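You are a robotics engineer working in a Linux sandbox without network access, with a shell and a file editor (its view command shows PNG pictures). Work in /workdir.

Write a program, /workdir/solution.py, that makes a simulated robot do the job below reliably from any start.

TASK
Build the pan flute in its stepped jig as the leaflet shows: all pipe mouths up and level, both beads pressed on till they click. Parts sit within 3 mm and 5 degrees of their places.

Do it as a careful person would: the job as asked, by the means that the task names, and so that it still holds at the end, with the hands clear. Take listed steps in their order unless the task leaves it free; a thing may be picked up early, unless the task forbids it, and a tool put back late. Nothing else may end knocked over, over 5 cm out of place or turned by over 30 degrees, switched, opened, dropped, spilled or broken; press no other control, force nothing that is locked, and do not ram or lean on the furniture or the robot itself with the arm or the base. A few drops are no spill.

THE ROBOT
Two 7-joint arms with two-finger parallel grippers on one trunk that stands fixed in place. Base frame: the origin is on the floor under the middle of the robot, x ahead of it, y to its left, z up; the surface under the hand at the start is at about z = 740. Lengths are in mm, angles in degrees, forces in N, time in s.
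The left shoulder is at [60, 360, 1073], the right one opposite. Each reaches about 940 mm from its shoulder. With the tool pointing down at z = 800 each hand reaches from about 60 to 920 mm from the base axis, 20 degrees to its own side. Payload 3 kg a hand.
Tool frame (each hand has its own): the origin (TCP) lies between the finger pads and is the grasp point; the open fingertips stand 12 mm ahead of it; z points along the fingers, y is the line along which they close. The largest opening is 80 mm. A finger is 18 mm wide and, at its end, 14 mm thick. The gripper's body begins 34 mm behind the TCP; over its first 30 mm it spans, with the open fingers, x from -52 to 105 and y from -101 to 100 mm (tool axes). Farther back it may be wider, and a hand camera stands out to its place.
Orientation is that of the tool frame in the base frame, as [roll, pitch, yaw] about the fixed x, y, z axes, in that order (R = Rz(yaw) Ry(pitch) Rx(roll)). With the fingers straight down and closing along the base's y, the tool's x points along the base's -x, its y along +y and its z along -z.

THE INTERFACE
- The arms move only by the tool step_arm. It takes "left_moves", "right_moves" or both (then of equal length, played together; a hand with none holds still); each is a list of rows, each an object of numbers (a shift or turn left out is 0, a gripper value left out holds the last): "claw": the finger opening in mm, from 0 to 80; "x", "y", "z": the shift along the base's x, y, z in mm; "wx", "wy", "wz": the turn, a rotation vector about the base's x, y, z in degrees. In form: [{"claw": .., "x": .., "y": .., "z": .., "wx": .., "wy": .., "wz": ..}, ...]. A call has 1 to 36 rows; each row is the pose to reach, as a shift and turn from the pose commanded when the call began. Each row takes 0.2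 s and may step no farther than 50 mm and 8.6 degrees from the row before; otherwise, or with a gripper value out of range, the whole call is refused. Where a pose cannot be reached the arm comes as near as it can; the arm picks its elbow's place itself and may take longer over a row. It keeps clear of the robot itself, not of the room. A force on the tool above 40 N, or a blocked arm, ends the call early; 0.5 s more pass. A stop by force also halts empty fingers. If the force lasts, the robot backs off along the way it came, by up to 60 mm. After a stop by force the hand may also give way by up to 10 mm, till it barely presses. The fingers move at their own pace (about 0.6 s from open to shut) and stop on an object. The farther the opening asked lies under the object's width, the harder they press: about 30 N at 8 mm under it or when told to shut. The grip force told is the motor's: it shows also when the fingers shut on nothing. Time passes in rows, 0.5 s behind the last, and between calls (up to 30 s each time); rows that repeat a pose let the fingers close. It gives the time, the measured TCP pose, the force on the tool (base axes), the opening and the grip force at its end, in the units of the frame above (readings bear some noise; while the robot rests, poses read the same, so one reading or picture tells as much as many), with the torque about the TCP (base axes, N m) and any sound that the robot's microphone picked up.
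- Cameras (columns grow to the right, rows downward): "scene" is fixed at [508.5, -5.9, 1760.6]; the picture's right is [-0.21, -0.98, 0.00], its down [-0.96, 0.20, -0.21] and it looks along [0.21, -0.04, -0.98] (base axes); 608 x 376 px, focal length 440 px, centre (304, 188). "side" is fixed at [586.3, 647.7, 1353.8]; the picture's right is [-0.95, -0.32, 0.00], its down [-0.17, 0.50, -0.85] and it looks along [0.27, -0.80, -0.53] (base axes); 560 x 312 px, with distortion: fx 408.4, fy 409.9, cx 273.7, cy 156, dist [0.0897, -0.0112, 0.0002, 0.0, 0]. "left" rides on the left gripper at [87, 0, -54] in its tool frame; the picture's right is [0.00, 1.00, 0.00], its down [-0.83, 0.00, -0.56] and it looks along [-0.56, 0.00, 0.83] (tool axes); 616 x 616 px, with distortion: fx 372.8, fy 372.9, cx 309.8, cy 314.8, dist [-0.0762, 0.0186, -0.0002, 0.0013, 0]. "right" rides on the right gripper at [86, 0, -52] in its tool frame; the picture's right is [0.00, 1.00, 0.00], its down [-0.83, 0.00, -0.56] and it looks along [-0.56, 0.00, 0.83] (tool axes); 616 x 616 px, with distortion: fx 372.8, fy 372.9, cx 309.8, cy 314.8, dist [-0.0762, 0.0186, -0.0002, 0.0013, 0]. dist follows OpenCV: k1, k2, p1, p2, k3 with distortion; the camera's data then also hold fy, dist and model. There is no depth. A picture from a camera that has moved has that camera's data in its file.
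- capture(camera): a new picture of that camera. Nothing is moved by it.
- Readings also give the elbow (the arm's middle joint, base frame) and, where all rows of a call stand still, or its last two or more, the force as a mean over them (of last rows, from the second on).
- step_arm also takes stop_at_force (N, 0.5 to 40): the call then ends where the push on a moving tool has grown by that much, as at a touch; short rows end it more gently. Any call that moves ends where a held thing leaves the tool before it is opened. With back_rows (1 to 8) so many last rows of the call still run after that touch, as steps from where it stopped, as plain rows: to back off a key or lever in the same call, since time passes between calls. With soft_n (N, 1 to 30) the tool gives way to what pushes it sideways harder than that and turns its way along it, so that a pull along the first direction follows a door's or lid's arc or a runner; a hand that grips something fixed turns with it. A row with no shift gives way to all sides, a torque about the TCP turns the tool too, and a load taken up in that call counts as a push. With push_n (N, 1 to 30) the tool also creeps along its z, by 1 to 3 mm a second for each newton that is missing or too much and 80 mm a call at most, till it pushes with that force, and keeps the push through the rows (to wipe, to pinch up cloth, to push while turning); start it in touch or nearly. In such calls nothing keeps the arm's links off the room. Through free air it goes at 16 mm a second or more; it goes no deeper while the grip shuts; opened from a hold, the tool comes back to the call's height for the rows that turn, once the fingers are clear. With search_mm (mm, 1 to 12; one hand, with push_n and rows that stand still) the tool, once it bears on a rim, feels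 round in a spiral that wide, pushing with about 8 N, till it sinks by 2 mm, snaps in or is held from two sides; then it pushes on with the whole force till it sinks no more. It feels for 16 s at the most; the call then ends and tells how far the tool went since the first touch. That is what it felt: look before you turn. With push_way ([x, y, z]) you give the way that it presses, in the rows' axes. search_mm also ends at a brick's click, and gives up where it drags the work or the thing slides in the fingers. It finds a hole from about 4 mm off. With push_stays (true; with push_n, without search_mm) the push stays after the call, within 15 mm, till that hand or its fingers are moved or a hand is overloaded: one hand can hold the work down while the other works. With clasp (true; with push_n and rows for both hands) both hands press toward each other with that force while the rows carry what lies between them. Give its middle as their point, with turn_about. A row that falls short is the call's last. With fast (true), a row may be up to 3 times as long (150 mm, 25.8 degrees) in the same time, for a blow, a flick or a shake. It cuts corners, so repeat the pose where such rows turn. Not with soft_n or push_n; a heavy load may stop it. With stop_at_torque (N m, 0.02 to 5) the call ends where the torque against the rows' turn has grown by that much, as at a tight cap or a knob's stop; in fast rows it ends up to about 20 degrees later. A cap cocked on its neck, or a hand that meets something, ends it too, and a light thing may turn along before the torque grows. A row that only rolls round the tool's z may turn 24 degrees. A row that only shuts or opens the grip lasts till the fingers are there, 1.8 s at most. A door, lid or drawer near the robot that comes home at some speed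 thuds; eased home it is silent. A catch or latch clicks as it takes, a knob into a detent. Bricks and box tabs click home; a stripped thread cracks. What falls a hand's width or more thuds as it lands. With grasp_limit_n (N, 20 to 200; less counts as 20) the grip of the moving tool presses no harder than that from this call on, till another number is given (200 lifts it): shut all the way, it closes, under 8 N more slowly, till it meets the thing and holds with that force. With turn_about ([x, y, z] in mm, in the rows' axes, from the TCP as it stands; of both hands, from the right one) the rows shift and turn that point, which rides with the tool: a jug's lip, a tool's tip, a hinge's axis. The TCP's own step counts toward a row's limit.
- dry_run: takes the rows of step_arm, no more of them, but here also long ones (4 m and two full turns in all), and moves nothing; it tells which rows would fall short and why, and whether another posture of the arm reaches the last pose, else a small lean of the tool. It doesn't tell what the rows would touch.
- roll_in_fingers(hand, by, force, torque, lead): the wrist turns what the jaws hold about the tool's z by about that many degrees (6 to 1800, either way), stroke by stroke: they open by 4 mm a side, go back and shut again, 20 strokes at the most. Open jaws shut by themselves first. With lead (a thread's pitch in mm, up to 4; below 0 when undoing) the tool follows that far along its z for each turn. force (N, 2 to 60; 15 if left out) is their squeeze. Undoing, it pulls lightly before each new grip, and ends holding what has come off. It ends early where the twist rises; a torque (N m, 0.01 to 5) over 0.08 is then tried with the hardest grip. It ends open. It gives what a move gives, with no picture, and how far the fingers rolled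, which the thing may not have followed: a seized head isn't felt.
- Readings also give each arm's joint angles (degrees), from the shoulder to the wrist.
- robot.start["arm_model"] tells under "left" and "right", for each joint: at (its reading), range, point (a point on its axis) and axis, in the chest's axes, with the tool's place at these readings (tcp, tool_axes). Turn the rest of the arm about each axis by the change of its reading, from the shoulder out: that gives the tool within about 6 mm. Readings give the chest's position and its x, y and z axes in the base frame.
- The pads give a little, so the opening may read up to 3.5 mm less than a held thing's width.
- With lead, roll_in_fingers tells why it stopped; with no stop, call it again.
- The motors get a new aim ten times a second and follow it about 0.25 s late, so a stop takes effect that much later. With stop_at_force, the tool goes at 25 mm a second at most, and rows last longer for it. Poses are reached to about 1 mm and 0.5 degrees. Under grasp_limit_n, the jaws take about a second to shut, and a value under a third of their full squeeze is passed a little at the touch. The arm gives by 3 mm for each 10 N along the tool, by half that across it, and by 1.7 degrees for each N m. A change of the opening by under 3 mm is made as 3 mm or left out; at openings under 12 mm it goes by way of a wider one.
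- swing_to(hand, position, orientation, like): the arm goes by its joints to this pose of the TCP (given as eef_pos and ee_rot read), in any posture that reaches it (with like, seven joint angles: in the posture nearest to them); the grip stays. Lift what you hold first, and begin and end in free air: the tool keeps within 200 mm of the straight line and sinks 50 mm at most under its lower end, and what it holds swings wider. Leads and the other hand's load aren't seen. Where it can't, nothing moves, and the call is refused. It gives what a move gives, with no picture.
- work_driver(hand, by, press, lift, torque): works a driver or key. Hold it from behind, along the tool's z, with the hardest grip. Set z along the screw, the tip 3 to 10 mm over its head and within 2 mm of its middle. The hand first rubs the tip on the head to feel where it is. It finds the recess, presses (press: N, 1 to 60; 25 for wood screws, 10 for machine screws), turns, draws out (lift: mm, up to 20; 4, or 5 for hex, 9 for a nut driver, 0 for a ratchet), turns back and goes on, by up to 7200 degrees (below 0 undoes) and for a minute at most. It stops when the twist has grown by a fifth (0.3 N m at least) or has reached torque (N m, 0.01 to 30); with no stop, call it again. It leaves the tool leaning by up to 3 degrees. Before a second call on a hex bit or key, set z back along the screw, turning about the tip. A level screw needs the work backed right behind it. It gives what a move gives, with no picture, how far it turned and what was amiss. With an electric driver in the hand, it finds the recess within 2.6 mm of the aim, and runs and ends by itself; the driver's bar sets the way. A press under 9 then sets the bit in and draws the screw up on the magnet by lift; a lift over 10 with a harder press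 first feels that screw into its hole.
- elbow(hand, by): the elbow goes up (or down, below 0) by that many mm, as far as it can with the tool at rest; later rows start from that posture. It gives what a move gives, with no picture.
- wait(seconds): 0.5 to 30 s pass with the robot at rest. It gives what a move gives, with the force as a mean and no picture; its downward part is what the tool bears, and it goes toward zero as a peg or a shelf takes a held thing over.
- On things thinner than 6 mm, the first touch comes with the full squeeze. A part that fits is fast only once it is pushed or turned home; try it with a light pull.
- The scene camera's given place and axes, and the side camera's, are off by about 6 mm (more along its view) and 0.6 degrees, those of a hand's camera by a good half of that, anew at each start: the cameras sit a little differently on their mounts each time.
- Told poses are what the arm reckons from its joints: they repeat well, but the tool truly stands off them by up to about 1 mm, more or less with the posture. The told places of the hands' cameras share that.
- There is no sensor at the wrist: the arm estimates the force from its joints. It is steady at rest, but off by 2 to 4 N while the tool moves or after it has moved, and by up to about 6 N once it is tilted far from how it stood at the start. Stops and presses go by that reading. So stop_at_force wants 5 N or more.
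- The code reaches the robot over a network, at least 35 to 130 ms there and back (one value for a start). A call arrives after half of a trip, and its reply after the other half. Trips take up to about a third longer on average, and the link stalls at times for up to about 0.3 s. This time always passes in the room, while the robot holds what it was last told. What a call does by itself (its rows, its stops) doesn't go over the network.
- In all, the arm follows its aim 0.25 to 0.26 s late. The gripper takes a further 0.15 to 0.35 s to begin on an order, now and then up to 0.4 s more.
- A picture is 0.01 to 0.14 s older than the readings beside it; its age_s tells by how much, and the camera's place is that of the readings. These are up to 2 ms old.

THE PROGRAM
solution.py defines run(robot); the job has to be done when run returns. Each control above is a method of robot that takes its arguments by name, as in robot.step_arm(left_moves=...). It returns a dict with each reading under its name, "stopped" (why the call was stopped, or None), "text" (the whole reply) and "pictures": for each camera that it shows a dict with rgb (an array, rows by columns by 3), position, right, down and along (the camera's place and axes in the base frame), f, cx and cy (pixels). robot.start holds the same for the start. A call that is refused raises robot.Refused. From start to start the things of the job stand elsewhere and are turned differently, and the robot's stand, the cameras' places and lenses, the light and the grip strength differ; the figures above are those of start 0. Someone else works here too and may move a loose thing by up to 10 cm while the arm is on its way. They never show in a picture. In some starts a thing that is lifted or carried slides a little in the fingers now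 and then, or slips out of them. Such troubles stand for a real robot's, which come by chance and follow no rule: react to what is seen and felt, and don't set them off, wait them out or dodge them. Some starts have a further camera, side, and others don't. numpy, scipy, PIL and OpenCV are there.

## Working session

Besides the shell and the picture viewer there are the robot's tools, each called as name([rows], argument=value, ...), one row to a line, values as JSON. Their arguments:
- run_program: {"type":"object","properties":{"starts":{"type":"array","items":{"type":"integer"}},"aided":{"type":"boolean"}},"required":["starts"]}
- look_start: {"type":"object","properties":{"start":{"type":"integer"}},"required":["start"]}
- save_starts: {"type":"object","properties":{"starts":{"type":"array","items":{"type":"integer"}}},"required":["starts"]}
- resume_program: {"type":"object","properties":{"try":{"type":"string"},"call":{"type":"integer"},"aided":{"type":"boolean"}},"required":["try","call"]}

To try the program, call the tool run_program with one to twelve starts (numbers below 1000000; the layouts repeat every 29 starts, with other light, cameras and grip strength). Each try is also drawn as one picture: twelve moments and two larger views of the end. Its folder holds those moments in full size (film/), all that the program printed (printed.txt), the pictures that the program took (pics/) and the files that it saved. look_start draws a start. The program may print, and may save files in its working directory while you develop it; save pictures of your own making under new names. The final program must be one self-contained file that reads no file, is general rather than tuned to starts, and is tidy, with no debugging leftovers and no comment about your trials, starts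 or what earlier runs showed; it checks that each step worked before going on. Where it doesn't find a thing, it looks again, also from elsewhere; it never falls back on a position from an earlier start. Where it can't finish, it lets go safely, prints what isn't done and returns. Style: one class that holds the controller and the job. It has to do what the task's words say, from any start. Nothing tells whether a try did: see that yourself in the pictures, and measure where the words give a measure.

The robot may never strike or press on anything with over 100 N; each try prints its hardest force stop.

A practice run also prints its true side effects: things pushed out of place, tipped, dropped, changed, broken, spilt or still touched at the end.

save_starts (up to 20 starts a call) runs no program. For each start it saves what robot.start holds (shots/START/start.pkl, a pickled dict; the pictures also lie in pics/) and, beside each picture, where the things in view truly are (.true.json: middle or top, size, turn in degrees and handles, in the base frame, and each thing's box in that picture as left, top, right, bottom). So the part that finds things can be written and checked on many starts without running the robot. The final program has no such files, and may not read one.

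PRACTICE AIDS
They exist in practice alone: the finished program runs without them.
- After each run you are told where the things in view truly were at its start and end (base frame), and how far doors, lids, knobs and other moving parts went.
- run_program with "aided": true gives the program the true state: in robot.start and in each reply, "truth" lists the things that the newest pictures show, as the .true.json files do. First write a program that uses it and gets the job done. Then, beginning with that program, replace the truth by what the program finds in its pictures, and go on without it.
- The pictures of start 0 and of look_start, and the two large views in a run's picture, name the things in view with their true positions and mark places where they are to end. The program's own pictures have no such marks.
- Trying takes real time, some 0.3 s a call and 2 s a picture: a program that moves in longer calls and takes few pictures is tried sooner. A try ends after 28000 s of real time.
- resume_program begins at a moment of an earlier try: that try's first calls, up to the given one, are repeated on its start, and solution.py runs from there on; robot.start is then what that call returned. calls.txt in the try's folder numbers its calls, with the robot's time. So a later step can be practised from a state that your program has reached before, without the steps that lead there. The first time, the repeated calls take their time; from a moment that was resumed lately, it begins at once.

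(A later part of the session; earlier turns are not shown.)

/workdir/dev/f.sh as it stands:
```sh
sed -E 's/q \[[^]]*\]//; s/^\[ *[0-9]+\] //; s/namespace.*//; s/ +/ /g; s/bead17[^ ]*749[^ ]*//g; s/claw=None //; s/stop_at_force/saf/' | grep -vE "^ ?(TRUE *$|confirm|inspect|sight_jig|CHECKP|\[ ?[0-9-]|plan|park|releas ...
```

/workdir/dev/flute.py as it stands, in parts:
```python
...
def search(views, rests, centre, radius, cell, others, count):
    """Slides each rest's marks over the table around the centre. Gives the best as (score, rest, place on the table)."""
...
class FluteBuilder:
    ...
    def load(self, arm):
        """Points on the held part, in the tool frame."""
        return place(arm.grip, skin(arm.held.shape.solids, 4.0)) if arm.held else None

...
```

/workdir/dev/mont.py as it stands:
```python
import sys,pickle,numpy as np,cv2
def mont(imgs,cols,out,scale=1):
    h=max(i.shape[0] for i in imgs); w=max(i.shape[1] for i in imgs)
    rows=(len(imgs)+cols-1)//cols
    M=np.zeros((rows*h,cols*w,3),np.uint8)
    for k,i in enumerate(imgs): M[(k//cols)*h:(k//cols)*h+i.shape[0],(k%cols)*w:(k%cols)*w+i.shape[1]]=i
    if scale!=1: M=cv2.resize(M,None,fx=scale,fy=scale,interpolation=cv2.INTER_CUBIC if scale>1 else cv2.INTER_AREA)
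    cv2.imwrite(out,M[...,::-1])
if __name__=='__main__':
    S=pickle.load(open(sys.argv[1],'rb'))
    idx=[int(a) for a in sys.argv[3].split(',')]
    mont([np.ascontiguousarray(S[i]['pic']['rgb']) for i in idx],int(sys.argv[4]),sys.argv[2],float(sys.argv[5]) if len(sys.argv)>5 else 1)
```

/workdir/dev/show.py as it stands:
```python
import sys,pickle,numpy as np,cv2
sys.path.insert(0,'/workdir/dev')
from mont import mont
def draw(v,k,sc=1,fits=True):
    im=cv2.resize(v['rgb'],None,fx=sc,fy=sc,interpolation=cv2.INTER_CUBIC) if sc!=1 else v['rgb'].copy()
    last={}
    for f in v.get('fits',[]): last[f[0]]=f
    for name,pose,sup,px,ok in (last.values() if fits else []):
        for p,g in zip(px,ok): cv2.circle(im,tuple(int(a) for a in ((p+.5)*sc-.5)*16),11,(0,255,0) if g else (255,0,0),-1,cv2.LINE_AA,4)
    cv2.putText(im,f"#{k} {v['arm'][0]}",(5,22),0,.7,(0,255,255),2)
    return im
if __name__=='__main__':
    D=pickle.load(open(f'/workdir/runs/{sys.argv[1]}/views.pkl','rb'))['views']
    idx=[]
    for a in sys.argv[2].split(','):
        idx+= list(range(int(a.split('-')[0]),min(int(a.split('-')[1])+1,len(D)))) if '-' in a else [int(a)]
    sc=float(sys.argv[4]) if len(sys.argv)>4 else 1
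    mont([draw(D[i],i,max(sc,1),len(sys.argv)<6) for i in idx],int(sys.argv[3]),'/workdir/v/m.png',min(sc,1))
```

run_program(starts=[406,407,408,409,410,411,412,413,414,415,416,417])

```text
start 406: the program ran to its end; ended at 417 s after 250 calls; force stops 0; side effects: none; picture: runs/026_start406/film.png
truly, at the start (base frame, mm): pegged flute bar middle [719.0, -247.0, 767.0], turned -2.0 degrees; upper flute bar middle [827.0, -349.0, 747.0], turned -8.0 degrees; flute pipe middle [785.0, 98.0, 812.0], turned -90.0 degrees; flute pipe middle [635.0, 98.0, 805.0], turned -90.0 degrees; flute pipe middle [760.0, 142.0, 798.0], turned -90.0 degrees; flute pipe middle [660.0, 142.0, 795.0], turned -90.0 degrees; flute pipe middle [735.0, 98.0, 790.0], turned -90.0 degrees; flute pipe middle [685.0, 98.0, 785.0], turned -90.0 degrees; flute pipe middle [710.0, 142.0, 780.0], turned -90.0 degrees; locking bead middle [910.0, 118.0, 749.0], turned 25.0 degrees; locking bead middle [656.0, -24.0, 749.0], turned 157.0 degrees; teal gift box left front ear middle [613.0, 336.0, 741.0], turned to -0.0 degrees (shut 90.0, open 0.0); teal gift box left side middle [613.0, 433.0, 741.0], turned to -0.0 degrees (shut 90.0, open 0.0); teal gift box inner wall middle [715.0, 278.0, 741.0], turned to -0.0 degrees (shut 90.0, open 0.0); teal gift box wall top middle [715.0, 307.0, 741.0], turned to -0.0 degrees (shut 90.0, open 0.0); teal gift box front wall middle [715.0, 336.0, 741.0], turned to -0.0 degrees (shut 90.0, open 0.0)
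truly, at the end (base frame, mm): pegged flute bar middle [766.0, -85.0, 859.0], turned -90.0 degrees; upper flute bar middle [766.0, -85.0, 869.0], turned -90.0 degrees; flute pipe middle [766.0, -22.0, 828.0], turned -70.0 degrees; flute pipe middle [765.0, -43.0, 835.0], turned -101.0 degrees; flute pipe middle [765.0, -64.0, 842.0], turned -40.0 degrees; flute pipe middle [765.0, -85.0, 845.0], turned -100.0 degrees; flute pipe middle [765.0, -106.0, 850.0], turned -60.0 degrees; flute pipe middle [765.0, -127.0, 855.0], turned -90.0 degrees; flute pipe middle [765.0, -148.0, 860.0], turned -51.0 degrees; locking bead middle [765.0, 5.0, 885.0], turned -40.0 degrees; locking bead middle [766.0, -175.0, 885.0], turned -143.0 degrees
truly, parts that move: teal gift box left front ear turns from 90 (shut) to 0 (open) degrees: -0 at the start, -0 to -0 on the way, -0 at the end; teal gift box left side turns from 90 (shut) to 0 (open) degrees: -0 at the start, -0 to -0 on the way, -0 at the end; teal gift box inner wall turns from 90 (shut) to 0 (open) degrees: -0 at the start, -0 to -0 on the way, -0 at the end; teal gift box wall top turns from 90 (shut) to 0 (open) degrees: -0 at the start, -0 to -0 on the way, -0 at the end; teal gift box front wall turns from 90 (shut) to 0 (open) degrees: -0 at the start, -0 to -0 on the way, -0 at the end; teal gift box right front ear turns from 90 (shut) to 0 (open) degrees: -0 at the start, -0 to -0 on the way, -0 at the end
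TROUBLE t=46 n=16 pegged bar : the pegged bar is not where it was
seek t=48..73 pegged bar
press t=394..412 second bead
The pan flute is built.
real 552 clock 417.2 clicks 2 leaflets 2

start 407: the program ran to its end; ended at 379 s after 229 calls; force stops 0; side effects: none; picture: runs/026_start407/film.png
truly, at the start (base frame, mm): pegged flute bar middle [672.0, -205.0, 767.0], turned 0.0 degrees; upper flute bar middle [770.0, -269.0, 747.0], turned -177.0 degrees; flute pipe middle [785.0, 148.0, 812.0], turned -90.0 degrees; flute pipe middle [635.0, 148.0, 805.0], turned -90.0 degrees; flute pipe middle [760.0, 192.0, 798.0], turned -90.0 degrees; flute pipe middle [660.0, 192.0, 795.0], turned -90.0 degrees; flute pipe middle [735.0, 148.0, 790.0], turned -90.0 degrees; flute pipe middle [685.0, 148.0, 785.0], turned -90.0 degrees; flute pipe middle [710.0, 192.0, 780.0], turned -90.0 degrees; locking bead middle [671.0, -92.0, 749.0], turned 146.0 degrees; locking bead middle [624.0, -51.0, 749.0], turned 125.0 degrees; teal gift box left front ear middle [613.0, 386.0, 741.0], turned to -0.0 degrees (shut 90.0, open 0.0); teal gift box inner wall middle [715.0, 328.0, 741.0], turned to -0.0 degrees (shut 90.0, open 0.0); teal gift box wall top middle [715.0, 357.0, 741.0], turned to -0.0 degrees (shut 90.0, open 0.0); teal gift box front wall middle [715.0, 386.0, 741.0], turned to -0.0 degrees (shut 90.0, open 0.0); teal gift box left side middle [613.0, 483.0, 741.0], turned to -0.0 degrees (shut 90.0, open 0.0)
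truly, at the end (base frame, mm): pegged flute bar middle [765.0, -35.0, 859.0], turned -90.0 degrees; upper flute bar middle [765.0, -34.0, 869.0], turned -90.0 degrees; flute pipe middle [765.0, 28.0, 827.0], turned -101.0 degrees; flute pipe middle [765.0, 7.0, 835.0], turned -129.0 degrees; flute pipe middle [766.0, -14.0, 842.0], turned -125.0 degrees; flute pipe middle [765.0, -35.0, 845.0], turned -149.0 degrees; flute pipe middle [765.0, -56.0, 850.0], turned -92.0 degrees; flute pipe middle [765.0, -77.0, 855.0], turned -30.0 degrees; flute pipe middle [766.0, -98.0, 860.0], turned -31.0 degrees; locking bead middle [765.0, -125.0, 885.0], turned -164.0 degrees; locking bead middle [766.0, 55.0, 885.0], turned 133.0 degrees
truly, parts that move: teal gift box left front ear turns from 90 (shut) to 0 (open) degrees: -0 at the start, -0 to -0 on the way, -0 at the end; teal gift box inner wall turns from 90 (shut) to 0 (open) degrees: -0 at the start, -0 to -0 on the way, -0 at the end; teal gift box wall top turns from 90 (shut) to 0 (open) degrees: -0 at the start, -0 to -0 on the way, -0 at the end; teal gift box front wall turns from 90 (shut) to 0 (open) degrees: -0 at the start, -0 to -0 on the way, -0 at the end; teal gift box left side turns from 90 (shut) to 0 (open) degrees: -0 at the start, -0 to -0 on the way, -0 at the end; teal gift box right front ear turns from 90 (shut) to 0 (open) degrees: -0 at the start, -0 to -0 on the way, -0 at the end
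The pan flute is built.
real 502 clock 379.0 clicks 2 leaflets 2

start 408: the program ran to its end; ended at 396 s after 249 calls; force stops 0; side effects: none; picture: runs/026_start408/film.png
truly, at the start (base frame, mm): pegged flute bar middle [588.0, -242.0, 767.0], turned -102.0 degrees; upper flute bar middle [767.0, -328.0, 747.0], turned 47.0 degrees; flute pipe middle [785.0, 48.0, 812.0], turned -90.0 degrees; flute pipe middle [635.0, 48.0, 805.0], turned -90.0 degrees; flute pipe middle [760.0, 92.0, 798.0], turned -90.0 degrees; flute pipe middle [660.0, 92.0, 795.0], turned -90.0 degrees; flute pipe middle [735.0, 48.0, 790.0], turned -90.0 degrees; flute pipe middle [685.0, 48.0, 785.0], turned -90.0 degrees; flute pipe middle [710.0, 92.0, 780.0], turned -90.0 degrees; locking bead middle [658.0, -77.0, 749.0], turned -22.0 degrees; locking bead middle [690.0, -155.0, 749.0], turned -169.0 degrees; teal gift box left front ear middle [613.0, 286.0, 741.0], turned to -0.0 degrees (shut 90.0, open 0.0); teal gift box inner wall middle [715.0, 229.0, 741.0], turned to -0.0 degrees (shut 90.0, open 0.0); teal gift box wall top middle [715.0, 257.0, 741.0], turned to -0.0 degrees (shut 90.0, open 0.0); teal gift box front wall middle [715.0, 286.0, 741.0], turned to -0.0 degrees (shut 90.0, open 0.0); teal gift box left side middle [613.0, 383.0, 741.0], turned to -0.0 degrees (shut 90.0, open 0.0)
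truly, at the end (base frame, mm): pegged flute bar middle [766.0, -134.0, 859.0], turned -90.0 degrees; upper flute bar middle [765.0, -135.0, 869.0], turned 90.0 degrees; flute pipe middle [765.0, -72.0, 828.0], turned -51.0 degrees; flute pipe middle [765.0, -92.0, 835.0], turned -89.0 degrees; flute pipe middle [765.0, -113.0, 842.0], turned -48.0 degrees; flute pipe middle [765.0, -134.0, 845.0], turned -89.0 degrees; flute pipe middle [765.0, -155.0, 850.0], turned 1.0 degrees; flute pipe middle [765.0, -177.0, 855.0], turned -88.0 degrees; flute pipe middle [765.0, -198.0, 859.0], turned -70.0 degrees; locking bead middle [766.0, -44.0, 885.0], turned 40.0 degrees; locking bead middle [766.0, -224.0, 885.0], turned -138.0 degrees
truly, parts that move: teal gift box left front ear turns from 90 (shut) to 0 (open) degrees: -0 at the start, -0 to -0 on the way, -0 at the end; teal gift box inner wall turns from 90 (shut) to 0 (open) degrees: -0 at the start, -0 to -0 on the way, -0 at the end; teal gift box wall top turns from 90 (shut) to 0 (open) degrees: -0 at the start, -0 to -0 on the way, -0 at the end; teal gift box front wall turns from 90 (shut) to 0 (open) degrees: -0 at the start, -0 to -0 on the way, -0 at the end; teal gift box left side turns from 90 (shut) to 0 (open) degrees: -0 at the start, -0 to -0 on the way, -0 at the end; teal gift box right front ear turns from 90 (shut) to 0 (open) degrees: -0 at the start, -0 to -0 on the way, -0 at the end
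TROUBLE t=133 n=77 yellow pipe : the yellow pipe is not in the fingers as it was
empty_hand t=133..152 right
press t=381..392 second bead
The pan flute is built.
real 551 clock 396.3 clicks 2 leaflets 2

start 409: the program ran to its end; ended at 589 s after 372 calls; force stops 0; side effects: none; picture: runs/026_start409/film.png
truly, at the start (base frame, mm): pegged flute bar middle [626.0, 35.0, 767.0], turned -36.0 degrees; upper flute bar middle [745.0, -251.0, 747.0], turned 161.0 degrees; flute pipe middle [785.0, 148.0, 812.0], turned -90.0 degrees; flute pipe middle [635.0, 148.0, 805.0], turned -90.0 degrees; flute pipe middle [760.0, 192.0, 798.0], turned -90.0 degrees; flute pipe middle [660.0, 192.0, 795.0], turned -90.0 degrees; flute pipe middle [735.0, 148.0, 790.0], turned -90.0 degrees; flute pipe middle [685.0, 148.0, 785.0], turned -90.0 degrees; flute pipe middle [710.0, 192.0, 780.0], turned -90.0 degrees; locking bead middle [816.0, 98.0, 749.0], turned -89.0 degrees; locking bead middle [837.0, -61.0, 749.0], turned 9.0 degrees; teal gift box left front ear middle [613.0, 386.0, 741.0], turned to -0.0 degrees (shut 90.0, open 0.0)
truly, at the end (base frame, mm): pegged flute bar middle [766.0, -35.0, 859.0], turned 90.0 degrees; upper flute bar middle [766.0, -35.0, 869.0], turned -90.0 degrees; flute pipe middle [765.0, 28.0, 828.0], turned -109.0 degrees; flute pipe middle [765.0, 7.0, 835.0], turned -120.0 degrees; flute pipe middle [765.0, -14.0, 842.0], turned -120.0 degrees; flute pipe middle [765.0, -35.0, 845.0], turned -141.0 degrees; flute pipe middle [765.0, -56.0, 850.0], turned -130.0 degrees; flute pipe middle [765.0, -77.0, 855.0], turned -39.0 degrees; flute pipe middle [765.0, -98.0, 859.0], turned -31.0 degrees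; locking bead middle [766.0, 55.0, 885.0], turned -15.0 degrees; locking bead middle [766.0, -125.0, 885.0], turned 94.0 degrees
truly, parts that move: teal gift box left front ear turns from 90 (shut) to 0 (open) degrees: -0 at the start, -0 to -0 on the way, -0 at the end; teal gift box inner wall turns from 90 (shut) to 0 (open) degrees: -0 at the start, -0 to -0 on the way, -0 at the end; teal gift box wall top turns from 90 (shut) to 0 (open) degrees: -0 at the start, -0 to -0 on the way, -0 at the end; teal gift box front wall turns from 90 (shut) to 0 (open) degrees: -0 at the start, -0 to -0 on the way, -0 at the end; teal gift box right front ear turns from 90 (shut) to 0 (open) degrees: -0 at the start, -0 to -0 on the way, -0 at the end
rake t=92..180 left first bead
rake t=180..266 left second bead
rake t=406..452 right first bead
The pan flute is built.
real 786 clock 588.6 clicks 2 leaflets 2

start 410: the program ran to its end; ended at 366 s after 230 calls; force stops 0; side effects: none; picture: runs/026_start410/film.png
truly, at the start (base frame, mm): pegged flute bar middle [359.0, -63.0, 767.0], turned -93.0 degrees; upper flute bar middle [271.0, -44.0, 747.0], turned -91.0 degrees; flute pipe middle [698.0, -85.0, 812.0], turned -180.0 degrees; flute pipe middle [698.0, 65.0, 805.0], turned 180.0 degrees; flute pipe middle [742.0, -60.0, 798.0], turned 180.0 degrees; flute pipe middle [742.0, 40.0, 795.0], turned 180.0 degrees; flute pipe middle [698.0, -35.0, 790.0], turned 180.0 degrees; flute pipe middle [698.0, 15.0, 785.0], turned 180.0 degrees; flute pipe middle [742.0, -10.0, 780.0], turned 180.0 degrees; locking bead middle [390.0, 86.0, 749.0], turned -65.0 degrees; locking bead middle [595.0, 80.0, 749.0], turned -51.0 degrees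; leaflet middle [495.0, -327.0, 873.0], turned 172.0 degrees
truly, at the end (base frame, mm): pegged flute bar middle [516.0, -65.0, 859.0], turned 180.0 degrees; upper flute bar middle [516.0, -65.0, 869.0], turned 180.0 degrees; flute pipe middle [578.0, -65.0, 828.0], turned 170.0 degrees; flute pipe middle [558.0, -65.0, 835.0], turned 112.0 degrees; flute pipe middle [537.0, -65.0, 841.0], turned 120.0 degrees; flute pipe middle [515.0, -65.0, 845.0], turned 111.0 degrees; flute pipe middle [495.0, -64.0, 850.0], turned 120.0 degrees; flute pipe middle [473.0, -64.0, 855.0], turned 112.0 degrees; flute pipe middle [453.0, -65.0, 859.0], turned 120.0 degrees; locking bead middle [426.0, -65.0, 885.0], turned -129.0 degrees; locking bead middle [606.0, -65.0, 885.0], turned -101.0 degrees; leaflet middle [495.0, -327.0, 873.0], turned 172.0 degrees
truly, parts that move: teal gift box inner wall turns from 90 (shut) to 0 (open) degrees: -0 at the start, -0 to -0 on the way, -0 at the end; teal gift box wall top turns from 90 (shut) to 0 (open) degrees: -0 at the start, -0 to -0 on the way, -0 at the end; teal gift box left front ear turns from 90 (shut) to 0 (open) degrees: -0 at the start, -0 to -0 on the way, -0 at the end; teal gift box front wall turns from 90 (shut) to 0 (open) degrees: -0 at the start, -0 to -0 on the way, -0 at the end; teal gift box right front ear turns from 90 (shut) to 0 (open) degrees: -0 at the start, -0 to -0 on the way, -0 at the end
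move_aside t=25..66 pegged bar
The pan flute is built.
real 493 clock 365.9 clicks 2 leaflets 2

start 411: the program ran to its end; ended at 441 s after 266 calls; force stops 0; side effects: none; picture: runs/026_start411/film.png
truly, at the start (base frame, mm): pegged flute bar middle [493.0, 50.0, 767.0], turned 167.0 degrees; upper flute bar middle [312.0, 43.0, 747.0], turned -107.0 degrees; flute pipe middle [698.0, -85.0, 812.0], turned -180.0 degrees; flute pipe middle [698.0, 65.0, 805.0], turned 180.0 degrees; flute pipe middle [742.0, -60.0, 798.0], turned 180.0 degrees; flute pipe middle [742.0, 40.0, 795.0], turned 180.0 degrees; flute pipe middle [698.0, -35.0, 790.0], turned 180.0 degrees; flute pipe middle [698.0, 15.0, 785.0], turned 180.0 degrees; flute pipe middle [742.0, -10.0, 780.0], turned 180.0 degrees; locking bead middle [496.0, 127.0, 749.0], turned 31.0 degrees; locking bead middle [368.0, -122.0, 749.0], turned -169.0 degrees; leaflet middle [612.0, -357.0, 873.0], turned 175.0 degrees
truly, at the end (base frame, mm): pegged flute bar middle [516.0, -65.0, 859.0], turned -180.0 degrees; upper flute bar middle [516.0, -65.0, 869.0], turned -180.0 degrees; flute pipe middle [578.0, -65.0, 828.0], turned 160.0 degrees; flute pipe middle [557.0, -64.0, 835.0], turned 111.0 degrees; flute pipe middle [537.0, -64.0, 842.0], turned 120.0 degrees; flute pipe middle [515.0, -64.0, 845.0], turned 110.0 degrees; flute pipe middle [495.0, -64.0, 850.0], turned 120.0 degrees; flute pipe middle [474.0, -65.0, 855.0], turned 112.0 degrees; flute pipe middle [453.0, -65.0, 860.0], turned 120.0 degrees; locking bead middle [606.0, -65.0, 885.0], turned 82.0 degrees; locking bead middle [426.0, -65.0, 885.0], turned -6.0 degrees
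truly, parts that move: teal gift box inner wall turns from 90 (shut) to 0 (open) degrees: -0 at the start, -0 to -0 on the way, -0 at the end; teal gift box right front ear turns from 90 (shut) to 0 (open) degrees: -0 at the start, -0 to -0 on the way, -0 at the end; teal gift box wall top turns from 90 (shut) to 0 (open) degrees: -0 at the start, -0 to -0 on the way, -0 at the end; teal gift box front wall turns from 90 (shut) to 0 (open) degrees: -0 at the start, -0 to -0 on the way, -0 at the end; teal gift box left front ear turns from 90 (shut) to 0 (open) degrees: -0 at the start, -0 to -0 on the way, -0 at the end
move_aside t=25..66 pegged bar
TROUBLE t=73 n=30 pegged bar : the pegged bar is not where it was
seek t=75..95 pegged bar
move_aside t=95..120 pegged bar
The pan flute is built.
real 586 clock 440.9 clicks 2 leaflets 2

start 412: the program ran to its end; ended at 376 s after 230 calls; force stops 0; side effects: none; picture: runs/026_start412/film.png
truly, at the start (base frame, mm): pegged flute bar middle [658.0, -214.0, 767.0], turned 178.0 degrees; upper flute bar middle [650.0, -288.0, 747.0], turned 5.0 degrees; flute pipe middle [785.0, 148.0, 812.0], turned -90.0 degrees; flute pipe middle [635.0, 148.0, 805.0], turned -90.0 degrees; flute pipe middle [760.0, 192.0, 798.0], turned -90.0 degrees; flute pipe middle [660.0, 192.0, 795.0], turned -90.0 degrees; flute pipe middle [735.0, 148.0, 790.0], turned -90.0 degrees; flute pipe middle [685.0, 148.0, 785.0], turned -90.0 degrees; flute pipe middle [710.0, 192.0, 780.0], turned -90.0 degrees; locking bead middle [566.0, -23.0, 749.0], turned -163.0 degrees; locking bead middle [652.0, 30.0, 749.0], turned -101.0 degrees; teal gift box left front ear middle [613.0, 386.0, 741.0], turned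 to -0.0 degrees (shut 90.0, open 0.0); teal gift box inner wall middle [715.0, 329.0, 741.0], turned to -0.0 degrees (shut 90.0, open 0.0); teal gift box left side middle [613.0, 483.0, 741.0], turned to -0.0 degrees (shut 90.0, open 0.0); teal gift box wall top middle [715.0, 357.0, 741.0], turned to -0.0 degrees (shut 90.0, open 0.0); teal gift box front wall middle [715.0, 386.0, 741.0], turned to -0.0 degrees (shut 90.0, open 0.0)
truly, at the end (base frame, mm): pegged flute bar middle [766.0, -34.0, 859.0], turned -90.0 degrees; upper flute bar middle [766.0, -34.0, 869.0], turned 90.0 degrees; flute pipe middle [765.0, 28.0, 828.0], turned -91.0 degrees; flute pipe middle [766.0, 7.0, 835.0], turned -130.0 degrees; flute pipe middle [765.0, -14.0, 842.0], turned -114.0 degrees; flute pipe middle [765.0, -35.0, 845.0], turned -149.0 degrees; flute pipe middle [765.0, -56.0, 850.0], turned -91.0 degrees; flute pipe middle [765.0, -77.0, 855.0], turned -30.0 degrees; flute pipe middle [765.0, -98.0, 860.0], turned -31.0 degrees; locking bead middle [766.0, -124.0, 885.0], turned -178.0 degrees; locking bead middle [766.0, 56.0, 885.0], turned -137.0 degrees
truly, parts that move: teal gift box left front ear turns from 90 (shut) to 0 (open) degrees: -0 at the start, -0 to -0 on the way, -0 at the end; teal gift box inner wall turns from 90 (shut) to 0 (open) degrees: -0 at the start, -0 to -0 on the way, -0 at the end; teal gift box left side turns from 90 (shut) to 0 (open) degrees: -0 at the start, -0 to -0 on the way, -0 at the end; teal gift box wall top turns from 90 (shut) to 0 (open) degrees: -0 at the start, -0 to -0 on the way, -0 at the end; teal gift box front wall turns from 90 (shut) to 0 (open) degrees: -0 at the start, -0 to -0 on the way, -0 at the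 end; teal gift box right front ear turns from 90 (shut) to 0 (open) degrees: -0 at the start, -0 to -0 on the way, -0 at the end
The pan flute is built.
real 497 clock 375.6 clicks 2 leaflets 2

start 413: the program ran to its end; ended at 349 s after 223 calls; force stops 0; side effects: none; picture: runs/026_start413/film.png
truly, at the start (base frame, mm): pegged flute bar middle [439.0, 153.0, 767.0], turned 12.0 degrees; upper flute bar middle [267.0, 129.0, 747.0], turned -84.0 degrees; flute pipe middle [698.0, 15.0, 812.0], turned -180.0 degrees; flute pipe middle [698.0, 165.0, 805.0], turned 180.0 degrees; flute pipe middle [742.0, 40.0, 798.0], turned 180.0 degrees; flute pipe middle [742.0, 140.0, 795.0], turned 180.0 degrees; flute pipe middle [698.0, 65.0, 790.0], turned 180.0 degrees; flute pipe middle [698.0, 115.0, 785.0], turned 180.0 degrees; flute pipe middle [742.0, 90.0, 780.0], turned 180.0 degrees; locking bead middle [534.0, -72.0, 749.0], turned -53.0 degrees; locking bead middle [657.0, -91.0, 749.0], turned -168.0 degrees; leaflet middle [600.0, -258.0, 873.0], turned -170.0 degrees
truly, at the end (base frame, mm): pegged flute bar middle [515.0, 35.0, 859.0], turned 0.0 degrees; upper flute bar middle [516.0, 35.0, 869.0], turned 180.0 degrees; flute pipe middle [579.0, 35.0, 828.0], turned -149.0 degrees; flute pipe middle [558.0, 35.0, 835.0], turned -131.0 degrees; flute pipe middle [537.0, 35.0, 842.0], turned -120.0 degrees; flute pipe middle [515.0, 35.0, 845.0], turned -132.0 degrees; flute pipe middle [494.0, 35.0, 850.0], turned -150.0 degrees; flute pipe middle [474.0, 35.0, 855.0], turned -110.0 degrees; flute pipe middle [452.0, 35.0, 860.0], turned -121.0 degrees; locking bead middle [425.0, 35.0, 885.0], turned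 18.0 degrees; locking bead middle [605.0, 35.0, 885.0], turned -84.0 degrees
truly, parts that move: teal gift box inner wall turns from 90 (shut) to 0 (open) degrees: -0 at the start, -0 to -0 on the way, -0 at the end; teal gift box wall top turns from 90 (shut) to 0 (open) degrees: -0 at the start, -0 to -0 on the way, -0 at the end; teal gift box left front ear turns from 90 (shut) to 0 (open) degrees: -0 at the start, -0 to -0 on the way, -0 at the end; teal gift box front wall turns from 90 (shut) to 0 (open) degrees: -0 at the start, -0 to -0 on the way, -0 at the end; teal gift box right front ear turns from 90 (shut) to 0 (open) degrees: -0 at the start, -0 to -0 on the way, -0 at the end
The pan flute is built.
real 473 clock 348.8 clicks 2 leaflets 2

start 414: the program ran to its end; ended at 384 s after 231 calls; force stops 0; side effects: none; picture: runs/026_start414/film.png
truly, at the start (base frame, mm): pegged flute bar middle [847.0, -71.0, 767.0], turned 103.0 degrees; upper flute bar middle [714.0, -293.0, 747.0], turned -42.0 degrees; flute pipe middle [785.0, 98.0, 812.0], turned -90.0 degrees; flute pipe middle [635.0, 98.0, 805.0], turned -90.0 degrees; flute pipe middle [760.0, 142.0, 798.0], turned -90.0 degrees; flute pipe middle [660.0, 142.0, 795.0], turned -90.0 degrees; flute pipe middle [735.0, 98.0, 790.0], turned -90.0 degrees; flute pipe middle [685.0, 98.0, 785.0], turned -90.0 degrees; flute pipe middle [710.0, 142.0, 780.0], turned -90.0 degrees; locking bead middle [688.0, -149.0, 749.0], turned 124.0 degrees; locking bead middle [602.0, -143.0, 749.0], turned 112.0 degrees; teal gift box left front ear middle [613.0, 336.0, 741.0], turned to -0.0 degrees (shut 90.0, open 0.0); teal gift box left side middle [613.0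, 433.0, 741.0], turned to -0.0 degrees (shut 90.0, open 0.0); teal gift box inner wall middle [715.0, 278.0, 741.0], turned to -0.0 degrees (shut 90.0, open 0.0); teal gift box wall top middle [715.0, 307.0, 741.0], turned to -0.0 degrees (shut 90.0, open 0.0); teal gift box front wall middle [715.0, 336.0, 741.0], turned to -0.0 degrees (shut 90.0, open 0.0)
truly, at the end (base frame, mm): pegged flute bar middle [766.0, -85.0, 859.0], turned 90.0 degrees; upper flute bar middle [766.0, -85.0, 869.0], turned 90.0 degrees; flute pipe middle [766.0, -22.0, 827.0], turned -57.0 degrees; flute pipe middle [766.0, -43.0, 835.0], turned -101.0 degrees; flute pipe middle [765.0, -64.0, 842.0], turned -19.0 degrees; flute pipe middle [765.0, -85.0, 845.0], turned -102.0 degrees; flute pipe middle [765.0, -106.0, 850.0], turned 0.0 degrees; flute pipe middle [765.0, -127.0, 855.0], turned -89.0 degrees; flute pipe middle [765.0, -148.0, 860.0], turned -54.0 degrees; locking bead middle [766.0, -175.0, 885.0], turned 172.0 degrees; locking bead middle [766.0, 5.0, 885.0], turned 116.0 degrees
truly, parts that move: teal gift box left front ear turns from 90 (shut) to 0 (open) degrees: -0 at the start, -0 to -0 on the way, -0 at the end; teal gift box left side turns from 90 (shut) to 0 (open) degrees: -0 at the start, -0 to -0 on the way, -0 at the end; teal gift box inner wall turns from 90 (shut) to 0 (open) degrees: -0 at the start, -0 to -0 on the way, -0 at the end; teal gift box wall top turns from 90 (shut) to 0 (open) degrees: -0 at the start, -0 to -0 on the way, -0 at the end; teal gift box front wall turns from 90 (shut) to 0 (open) degrees: -0 at the start, -0 to -0 on the way, -0 at the end; teal gift box right front ear turns from 90 (shut) to 0 (open) degrees: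 -0 at the start, -0 to -0 on the way, -0 at the end
move_aside t=25..67 pegged bar
The pan flute is built.
real 533 clock 383.8 clicks 2 leaflets 2

start 415: the program ran to its end; ended at 402 s after 242 calls; force stops 0; side effects: none; picture: runs/026_start415/film.png
truly, at the start (base frame, mm): pegged flute bar middle [716.0, -251.0, 767.0], turned -177.0 degrees; upper flute bar middle [769.0, -332.0, 747.0], turned 10.0 degrees; flute pipe middle [785.0, 98.0, 812.0], turned -90.0 degrees; flute pipe middle [635.0, 98.0, 805.0], turned -90.0 degrees; flute pipe middle [760.0, 142.0, 798.0], turned -90.0 degrees; flute pipe middle [660.0, 142.0, 795.0], turned -90.0 degrees; flute pipe middle [735.0, 98.0, 790.0], turned -90.0 degrees; flute pipe middle [685.0, 98.0, 785.0], turned -90.0 degrees; flute pipe middle [710.0, 142.0, 780.0], turned -90.0 degrees; locking bead middle [652.0, -18.0, 749.0], turned 108.0 degrees; locking bead middle [655.0, -64.0, 749.0], turned 93.0 degrees; teal gift box left front ear middle [613.0, 336.0, 741.0], turned to -0.0 degrees (shut 90.0, open 0.0); teal gift box inner wall middle [715.0, 278.0, 741.0], turned to -0.0 degrees (shut 90.0, open 0.0); teal gift box wall top middle [715.0, 307.0, 741.0], turned to -0.0 degrees (shut 90.0, open 0.0)
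truly, at the end (base frame, mm): pegged flute bar middle [766.0, -85.0, 859.0], turned 90.0 degrees; upper flute bar middle [766.0, -84.0, 869.0], turned 90.0 degrees; flute pipe middle [765.0, -22.0, 828.0], turned -51.0 degrees; flute pipe middle [765.0, -42.0, 835.0], turned -100.0 degrees; flute pipe middle [765.0, -64.0, 842.0], turned -19.0 degrees; flute pipe middle [765.0, -84.0, 845.0], turned -100.0 degrees; flute pipe middle [765.0, -106.0, 850.0], turned 0.0 degrees; flute pipe middle [765.0, -126.0, 855.0], turned -89.0 degrees; flute pipe middle [766.0, -148.0, 860.0], turned -50.0 degrees; locking bead middle [765.0, 5.0, 885.0], turned 128.0 degrees; locking bead middle [766.0, -175.0, 885.0], turned 125.0 degrees
truly, parts that move: teal gift box left front ear turns from 90 (shut) to 0 (open) degrees: -0 at the start, -0 to -0 on the way, -0 at the end; teal gift box inner wall turns from 90 (shut) to 0 (open) degrees: -0 at the start, -0 to -0 on the way, -0 at the end; teal gift box wall top turns from 90 (shut) to 0 (open) degrees: -0 at the start, -0 to -0 on the way, -0 at the end; teal gift box front wall turns from 90 (shut) to 0 (open) degrees: -0 at the start, -0 to -0 on the way, -0 at the end; teal gift box right front ear turns from 90 (shut) to 0 (open) degrees: -0 at the start, -0 to -0 on the way, -0 at the end
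TROUBLE t=47 n=16 pegged bar : the pegged bar is not where it was
seek t=48..74 pegged bar
move_aside t=74..98 pegged bar
The pan flute is built.
real 533 clock 402.0 clicks 2 leaflets 2

start 416: the program ran to its end; ended at 366 s after 226 calls; force stops 0; side effects: none; picture: runs/026_start416/film.png
truly, at the start (base frame, mm): pegged flute bar middle [339.0, 22.0, 767.0], turned -86.0 degrees; upper flute bar middle [261.0, 136.0, 747.0], turned -94.0 degrees; flute pipe middle [698.0, 15.0, 812.0], turned 180.0 degrees; flute pipe middle [698.0, 165.0, 805.0], turned 180.0 degrees; flute pipe middle [742.0, 40.0, 798.0], turned 180.0 degrees; flute pipe middle [742.0, 140.0, 795.0], turned 180.0 degrees; flute pipe middle [698.0, 65.0, 790.0], turned 180.0 degrees; flute pipe middle [698.0, 115.0, 785.0], turned 180.0 degrees; flute pipe middle [742.0, 90.0, 780.0], turned 180.0 degrees; locking bead middle [628.0, 127.0, 749.0], turned -91.0 degrees; locking bead middle [455.0, -59.0, 749.0], turned -14.0 degrees; leaflet middle [500.0, -243.0, 873.0], turned 171.0 degrees; teal gift box inner wall middle [879.0, 85.0, 741.0], turned to -0.0 degrees (shut 90.0, open 0.0); teal gift box left front ear middle [936.0, 187.0, 741.0], turned to -0.0 degrees (shut 90.0, open 0.0); teal gift box wall top middle [907.0, 85.0, 741.0], turned to -0.0 degrees (shut 90.0, open 0.0); teal gift box front wall middle [936.0, 85.0, 741.0], turned to -0.0 degrees (shut 90.0, open 0.0)
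truly, at the end (base frame, mm): pegged flute bar middle [516.0, 35.0, 859.0], turned 0.0 degrees; upper flute bar middle [516.0, 36.0, 869.0], turned -180.0 degrees; flute pipe middle [578.0, 35.0, 828.0], turned -140.0 degrees; flute pipe middle [558.0, 35.0, 835.0], turned -131.0 degrees; flute pipe middle [536.0, 35.0, 842.0], turned -120.0 degrees; flute pipe middle [516.0, 35.0, 845.0], turned -131.0 degrees; flute pipe middle [494.0, 35.0, 850.0], turned -151.0 degrees; flute pipe middle [474.0, 35.0, 855.0], turned -111.0 degrees; flute pipe middle [452.0, 35.0, 860.0], turned -120.0 degrees; locking bead middle [606.0, 35.0, 885.0], turned -141.0 degrees; locking bead middle [426.0, 35.0, 885.0], turned -75.0 degrees
truly, parts that move: teal gift box inner wall turns from 90 (shut) to 0 (open) degrees: -0 at the start, -0 to -0 on the way, -0 at the end; teal gift box left front ear turns from 90 (shut) to 0 (open) degrees: -0 at the start, -0 to -0 on the way, -0 at the end; teal gift box wall top turns from 90 (shut) to 0 (open) degrees: -0 at the start, -0 to -0 on the way, -0 at the end; teal gift box front wall turns from 90 (shut) to 0 (open) degrees: -0 at the start, -0 to -0 on the way, -0 at the end; teal gift box right front ear turns from 90 (shut) to 0 (open) degrees: -0 at the start, -0 to -0 on the way, -0 at the end
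The pan flute is built.
real 490 clock 365.8 clicks 2 leaflets 2

start 417: the program ran to its end; ended at 422 s after 232 calls; force stops 0; side effects: none; picture: runs/026_start417/film.png
truly, at the start (base frame, mm): pegged flute bar middle [721.0, -206.0, 767.0], turned 175.0 degrees; upper flute bar middle [705.0, -298.0, 747.0], turned -7.0 degrees; flute pipe middle [835.0, 148.0, 812.0], turned -90.0 degrees; flute pipe middle [685.0, 148.0, 805.0], turned -90.0 degrees; flute pipe middle [810.0, 192.0, 798.0], turned -90.0 degrees; flute pipe middle [710.0, 192.0, 795.0], turned -90.0 degrees; flute pipe middle [785.0, 148.0, 790.0], turned -90.0 degrees; flute pipe middle [735.0, 148.0, 785.0], turned -90.0 degrees; flute pipe middle [760.0, 192.0, 780.0], turned -90.0 degrees; locking bead middle [676.0, 82.0, 749.0], turned 120.0 degrees; locking bead middle [720.0, -94.0, 749.0], turned 55.0 degrees; teal gift box left front ear middle [663.0, 386.0, 741.0], turned to -0.0 degrees (shut 90.0, open 0.0); teal gift box left side middle [663.0, 483.0, 741.0], turned to -0.0 degrees (shut 90.0, open 0.0); teal gift box inner wall middle [765.0, 328.0, 741.0], turned to -0.0 degrees (shut 90.0, open 0.0); teal gift box wall top middle [765.0, 357.0, 741.0], turned to -0.0 degrees (shut 90.0, open 0.0); teal gift box front wall middle [765.0, 386.0, 741.0], turned to -0.0 degrees (shut 90.0, open 0.0)
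truly, at the end (base frame, mm): pegged flute bar middle [816.0, -35.0, 859.0], turned -90.0 degrees; upper flute bar middle [816.0, -35.0, 869.0], turned -90.0 degrees; flute pipe middle [815.0, 28.0, 828.0], turned -101.0 degrees; flute pipe middle [815.0, 7.0, 835.0], turned -90.0 degrees; flute pipe middle [815.0, -14.0, 842.0], turned -128.0 degrees; flute pipe middle [815.0, -36.0, 845.0], turned -49.0 degrees; flute pipe middle [815.0, -56.0, 850.0], turned -40.0 degrees; flute pipe middle [815.0, -77.0, 855.0], turned -19.0 degrees; flute pipe middle [815.0, -99.0, 859.0], turned -30.0 degrees; locking bead middle [816.0, 55.0, 885.0], turned 50.0 degrees; locking bead middle [815.0, -125.0, 885.0], turned 104.0 degrees
truly, parts that move: teal gift box left front ear turns from 90 (shut) to 0 (open) degrees: -0 at the start, -0 to -0 on the way, -0 at the end; teal gift box left side turns from 90 (shut) to 0 (open) degrees: -0 at the start, -0 to -0 on the way, -0 at the end; teal gift box inner wall turns from 90 (shut) to 0 (open) degrees: -0 at the start, -0 to -0 on the way, -0 at the end; teal gift box wall top turns from 90 (shut) to 0 (open) degrees: -0 at the start, -0 to -0 on the way, -0 at the end; teal gift box front wall turns from 90 (shut) to 0 (open) degrees: -0 at the start, -0 to -0 on the way, -0 at the end; teal gift box right front ear turns from 90 (shut) to 0 (open) degrees: -0 at the start, -0 to -0 on the way, -0 at the end
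The pan flute is built.
real 544 clock 421.6 clicks 2 leaflets 2
```

View /workdir/runs/026_start409/film.png

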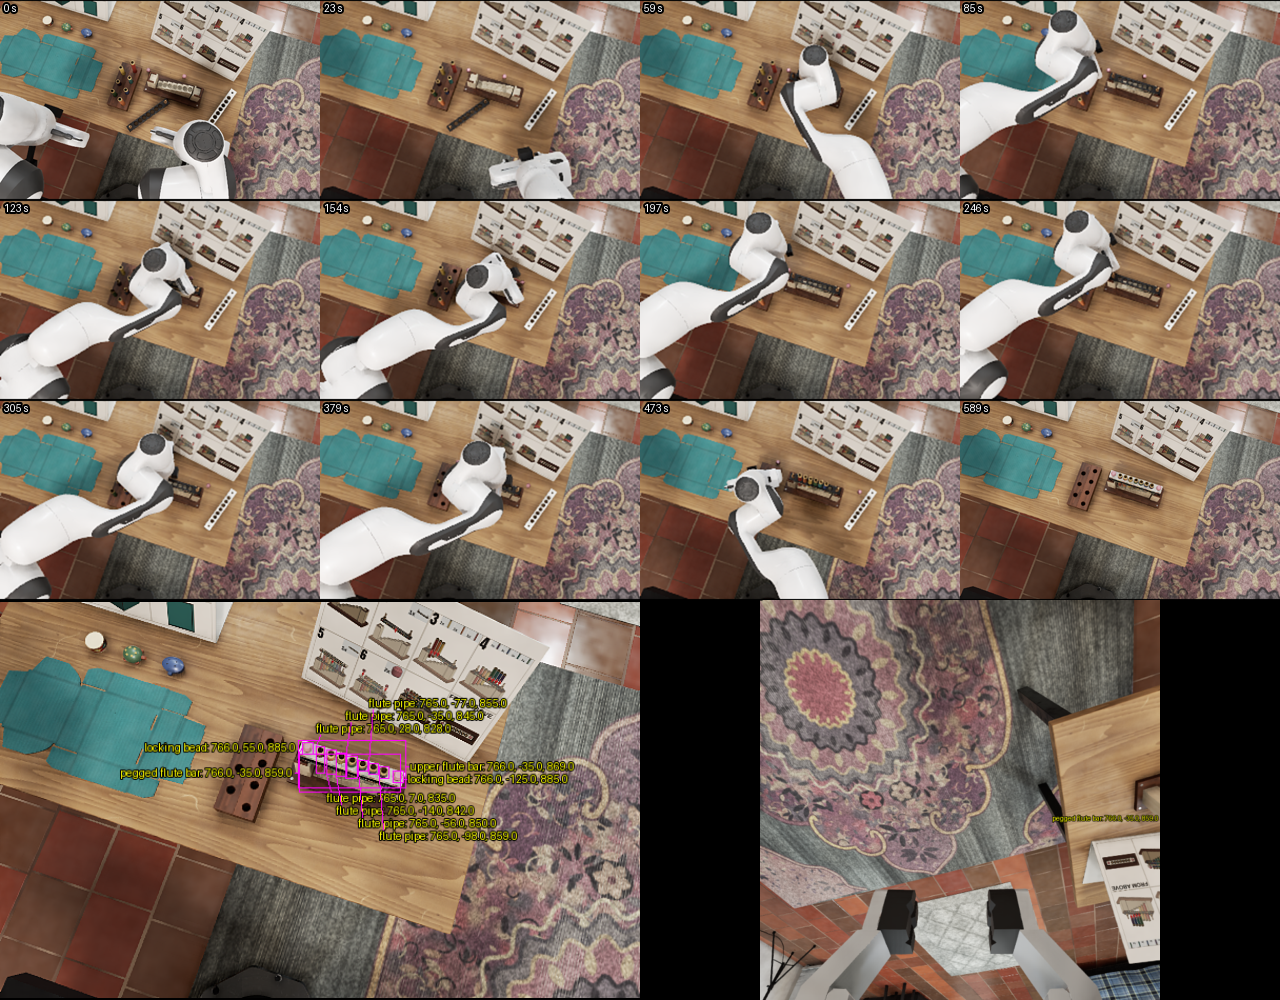

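```bash
cd /workdir; for r in 406 408; do n=$(grep -n "\] press second bead" runs/026_start$r/log.txt | head -1 | cut -d: -f1); sed -n "$((n-26)),$((n+22))p" runs/026_start$r/log.txt | grep -v "fit whole\|look" | sh dev/f.sh 210 | sed 's/err \[[^]]*\]//' | tail -22; echo; done
```

```text
press_home left second bead 1
 play l n=4 {'push_n': 18, 'push_way': [0, 0, -1]} t=387.6 at [766.1 4. 894.9]  F [-1.7, 0.4, 16.8] gap 18.1 32.9 
 play l n=4 {'push_n': 24, 'push_way': [0, 0, -1]} t=389.0 at [766.2 3.9 890.7]  F [-3.3, 1.5, 21.6] gap 17.8 32.6 
 play l n=4 {'push_n': 30, 'push_way': [0, 0, -1]} t=390.4 at [766.3 3.9 890.5]  F [-6.5, 2.1, 29.4] gap 17.8 32.8 
 play l n=3 claw=28 t=392.7 at [766.5 3.9 891.1]  F [0.7, 0.9, -1.9] gap 27.5 0.0 
 play l n=5 t=394.2 at [765.6 4.5 926.8]  F [2.0, 0.6, -1.1] gap 27.5 0.0 
 fit second bead [91] sup 0.78 n 77 at [765.4 4.2 876.5] -90.1 d [ 0.69 0.26 1.02 -0.11 -0.66 -0.1 ] 0.0s
press second bead
travel left [ 400. 500. 1190.]
 play l n=19 t=398.9 at [ 399.6 500.1 1190.5]  F [0.2, 1.9, 0.3] gap 27.5 0.0 
travel right [763.1 4.3 950.6] 0
 play r n=20 claw=0 t=403.5 at [763.6 4. 950.3]  F [-0.4, -0.8, 1.0] gap 0.0 24.6 
 play r n=1 t=404.3 at [763.7 3.9 941.4]  F [-1.1, -1.2, 1.5] gap 0.0 23.6 
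 play r n=6 {'saf': 8} t=406.1 at [763.6 3.7 916.3]  F [-0.2, -0.6, 0.8] gap 0.0 24.3 
 play r n=8 {'saf': 10} t=408.1 at [764.5 4.6 907.8]  F [-1.5, -1.2, 2.6] gap 0.0 23.6 {'stopped in row 7 (right hand)': "the force on the tool changed by as much as was asked; th
press_home right second bead 1
 play r n=4 {'push_n': 18, 'push_way': [0, 0, -1]} t=409.5 at [764. 4.9 906.7]  F [-5.0, -1.9, 16.4] gap 0.0 24.0 
 play r n=4 {'push_n': 24, 'push_way': [0, 0, -1]} t=410.8 at [765.1 5.2 905.7]  F [-5.6, -3.3, 24.1] gap 0.0 24.5 {'heard': 'snap'}
 play r n=5 t=412.4 at [763.3 4.3 945.1]  F [0.3, 1.1, 1.5] gap 0.0 24.5 
 fit second bead [92] sup 0.77 n 71 at [766.6 5.3 875.7] -90.0 d [ 0.7 0.2 0.19 -0.21 -0.95 -0. ] 0.0s
install -> True 91.5s
finish

 fit second bead [89] sup 0.41 n 15 at [ 767.4 -224.3 847. ] 40.0 d [-1.89 0.14 -1.19 -0.02 -1.45 -0.02] 0.0s
press_home right second bead 1
 play r n=4 {'push_n': 18, 'push_way': [0, 0, -1]} t=373.5 at [ 763.6 -229.1 890.2]  F [-2.7, 1.5, 15.5] gap 18.2 29.4 
 play r n=4 {'push_n': 24, 'push_way': [0, 0, -1]} t=375.0 at [ 763.8 -229.1 889.6]  F [-6.1, 0.8, 23.6] gap 18.2 29.0 
 play r n=4 {'push_n': 30, 'push_way': [0, 0, -1]} t=376.4 at [ 763.9 -229.1 889.2]  F [-8.9, 0.3, 29.8] gap 18.2 29.4 
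 play r n=3 claw=28 t=379.0 at [ 764.1 -229.2 890.3]  F [0.8, 1.5, 0.2] gap 28.2 0.1 
 play r n=5 t=380.6 at [ 762.2 -229.1 927. ]  F [0.2, 2.2, -1.3] gap 28.2 0.1 
 fit second bead [90] sup 0.66 n 73 at [ 765.8 -224.9 876.9] -90.1 d [ 0.11 0.69 1.15 0.13 -0.36 -0.01] 0.0s
press second bead
travel right [ 765.6 -225.6 949.7] 0
 play r n=5 claw=0 t=382.6 at [ 765.8 -226. 949.3]  F [3.0, 0.4, -0.4] gap 0.0 22.0 
 play r n=1 t=383.4 at [ 766.1 -225.9 939.9]  F [1.5, 0.2, 1.1] gap 0.0 22.0 
 play r n=6 {'saf': 8} t=385.4 at [ 765.7 -225.7 914.3]  F [2.2, 0.2, 1.7] gap 0.0 22.0 
 play r n=9 {'saf': 10} t=387.6 at [ 766.9 -225.9 907.3]  F [2.7, 0.7, 1.3] gap 0.0 21.6 {'stopped in row 8 (right hand)': "the force on the tool changed by as much as was asked;
press_home right second bead 1
 play r n=4 {'push_n': 18, 'push_way': [0, 0, -1]} t=389.1 at [ 767.4 -225.9 906.8]  F [-0.1, 1.1, 17.5] gap 0.0 21.5 
 play r n=4 {'push_n': 24, 'push_way': [0, 0, -1]} t=390.5 at [ 767.4 -226.1 905.9]  F [-3.7, 0.2, 24.3] gap 0.0 21.7 {'heard': 'snap'}
 play r n=5 t=392.1 at [ 766.1 -225.6 945.8]  F [1.3, 0.8, -0.9] gap 0.0 21.8 
 fit second bead [91] sup 0.66 n 77 at [ 766. -225. 875.8] -90.1 d [ 0.66 0.71 -0.05 0.32 -0.24 -0. ] 0.0s
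install -> True 65.7s
finish
travel right [ 400. -500. 1190.]
```

```bash
cd /workdir; grep -h "snap" runs/02[2-6]*/log.txt | sed -E "s/.*(push_n': [0-9]+|stop_at_force': [0-9]+|claw=[0-9]+ ).* gap ([0-9]+).*/\1 gap \2/" | cut -c1-40 | sort | uniq -c; grep -c "\] press .* bead" runs/02[2-6]*/log.txt | grep -v ":0"; n=$(grep -n "TROUBLE" runs/026_start408/log.txt | head -1 | cut -d: -f1); sed -n "$((n-22)),$((n+1))p" runs/026_start408/log.txt | sh dev/f.sh 150| sed 's/err \[[^]]*\]//'
```

```text
      3 push_n': 18 gap 16
     15 push_n': 18 gap 17
     12 push_n': 18 gap 18
      4 push_n': 24 gap 0
     13 push_n': 24 gap 17
      9 push_n': 24 gap 18
      3 stop_at_force': 16 gap 17
      2 stop_at_force': 16 gap 18
runs/023_start283/log.txt:1
runs/024_start301/log.txt:1
runs/026_start406/log.txt:1
runs/026_start408/log.txt:1
 play r n=5 t=128.0 at [761.1 91. 891.4]  F [0.5, 0.6, -1.4] gap 15.8 28.8 
 look #28
 fit yellow pipe [28] sup 0.76 n 93 at [761.1 91.2 798.9] 0.0 d [-0.1 0.23 0.13 0.05 0.04 -0.02] 0.0s
 fit yellow pipe [28] sup 0.78 n 92 at [761.1 91.2 798.7] 0.0 d [-0.95 0.23 0.59 0.05 0.61 -0.02] 0.0s
seat right
travel right [ 797.6 -114.6 953. ]
 play r n=22 t=133.4 at [ 797.8 -115.2 953.2]  F [1.6, 1.0, -1.4] gap 15.8 28.8 
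 look #29
 fit yellow pipe [29] sup 0.52 n 92 at [ 797.6 -115.7 861.2] 49.8 d [ 0.16 0.45 -0.46 0.28 0.16 -0.08] 0.0s
 fit yellow pipe [29] sup 0.53 n 92 at [ 797.6 -116.3 861.7] 49.7 d [-1.79 0.51 -0.4 0.29 1.72 -0.09] 0.0s
 fit yellow pipe [29] sup 0.54 n 91 at [ 797.3 -119.9 860.6] 49.7 d [-4.11 0.38 -6.69 0.03 4.23 -0.01] 0.0s
 fit yellow pipe [29] sup 0.42 n 127 at [ 797.1 -106.3 845. ] 49.7 d [-0.6 0.49 0.29 -0.05 -5.08 0.01] 0.0s
 fit yellow pipe [29] sup 0.32 n 127 at [ 798.1 -116.7 839.9] 49.8 d [-0.44 0.34 -3.14 0.5 0.68 -0.15] 0.0s
 fit yellow pipe [29] sup 0.27 n 139 at [ 798.3 -116.9 832.9] 49.7 d [-2.26 0.4 -3.6 0.65 1.8 -0.19] 0.0s
seat RAISED the yellow pipe is not in the fingers as it was
fetch RAISED the yellow pipe is not in the fingers as it was
TROUBLE the yellow pipe is not in the fingers as it was
```

```bash
cd /workdir; python - <<'E'
import sys,pickle,numpy as np,cv2
sys.path.insert(0,'dev')
from show import draw
D=pickle.load(open('runs/026_start408/views.pkl','rb'))['views']
ims=[]
for k in (28,29):
    v=dict(D[k]); v['fits']=v['fits'][:1]
    a=draw(v,k,3)[900:1700,650:1250]; b=draw(v,k,3,False)[900:1700,650:1250]; ims+=[b,a]
cv2.imwrite('v/m.png',cv2.resize(np.hstack(ims),None,fx=.6,fy=.6,interpolation=cv2.INTER_AREA)[...,::-1])
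E
grep -h "fit .* pipe \[" runs/026*/log.txt | wc -l;  python - <<'E'
import re,glob,numpy as np
S={}
for f in glob.glob('/workdir/runs/02[56]*/log.txt'):
    L=open(f).read().split('\n')
    for i,l in enumerate(L):
        if '] inspect ' in l and 'RAISED' not in l:
            for m in L[i+1:i+3]:
                r=re.search(r'fit (\w+) (\w+) \[\d+\] sup ([\d.]+) n (\d+)',m)
                if r: S.setdefault(r[1] if r[2]!='bead' else 'bead',[]).append(float(r[3])); break
for k,v in S.items(): print(k,len(v),np.percentile(v,[0,1,5,25,50]).round(2))
E
```

```text
1091
```

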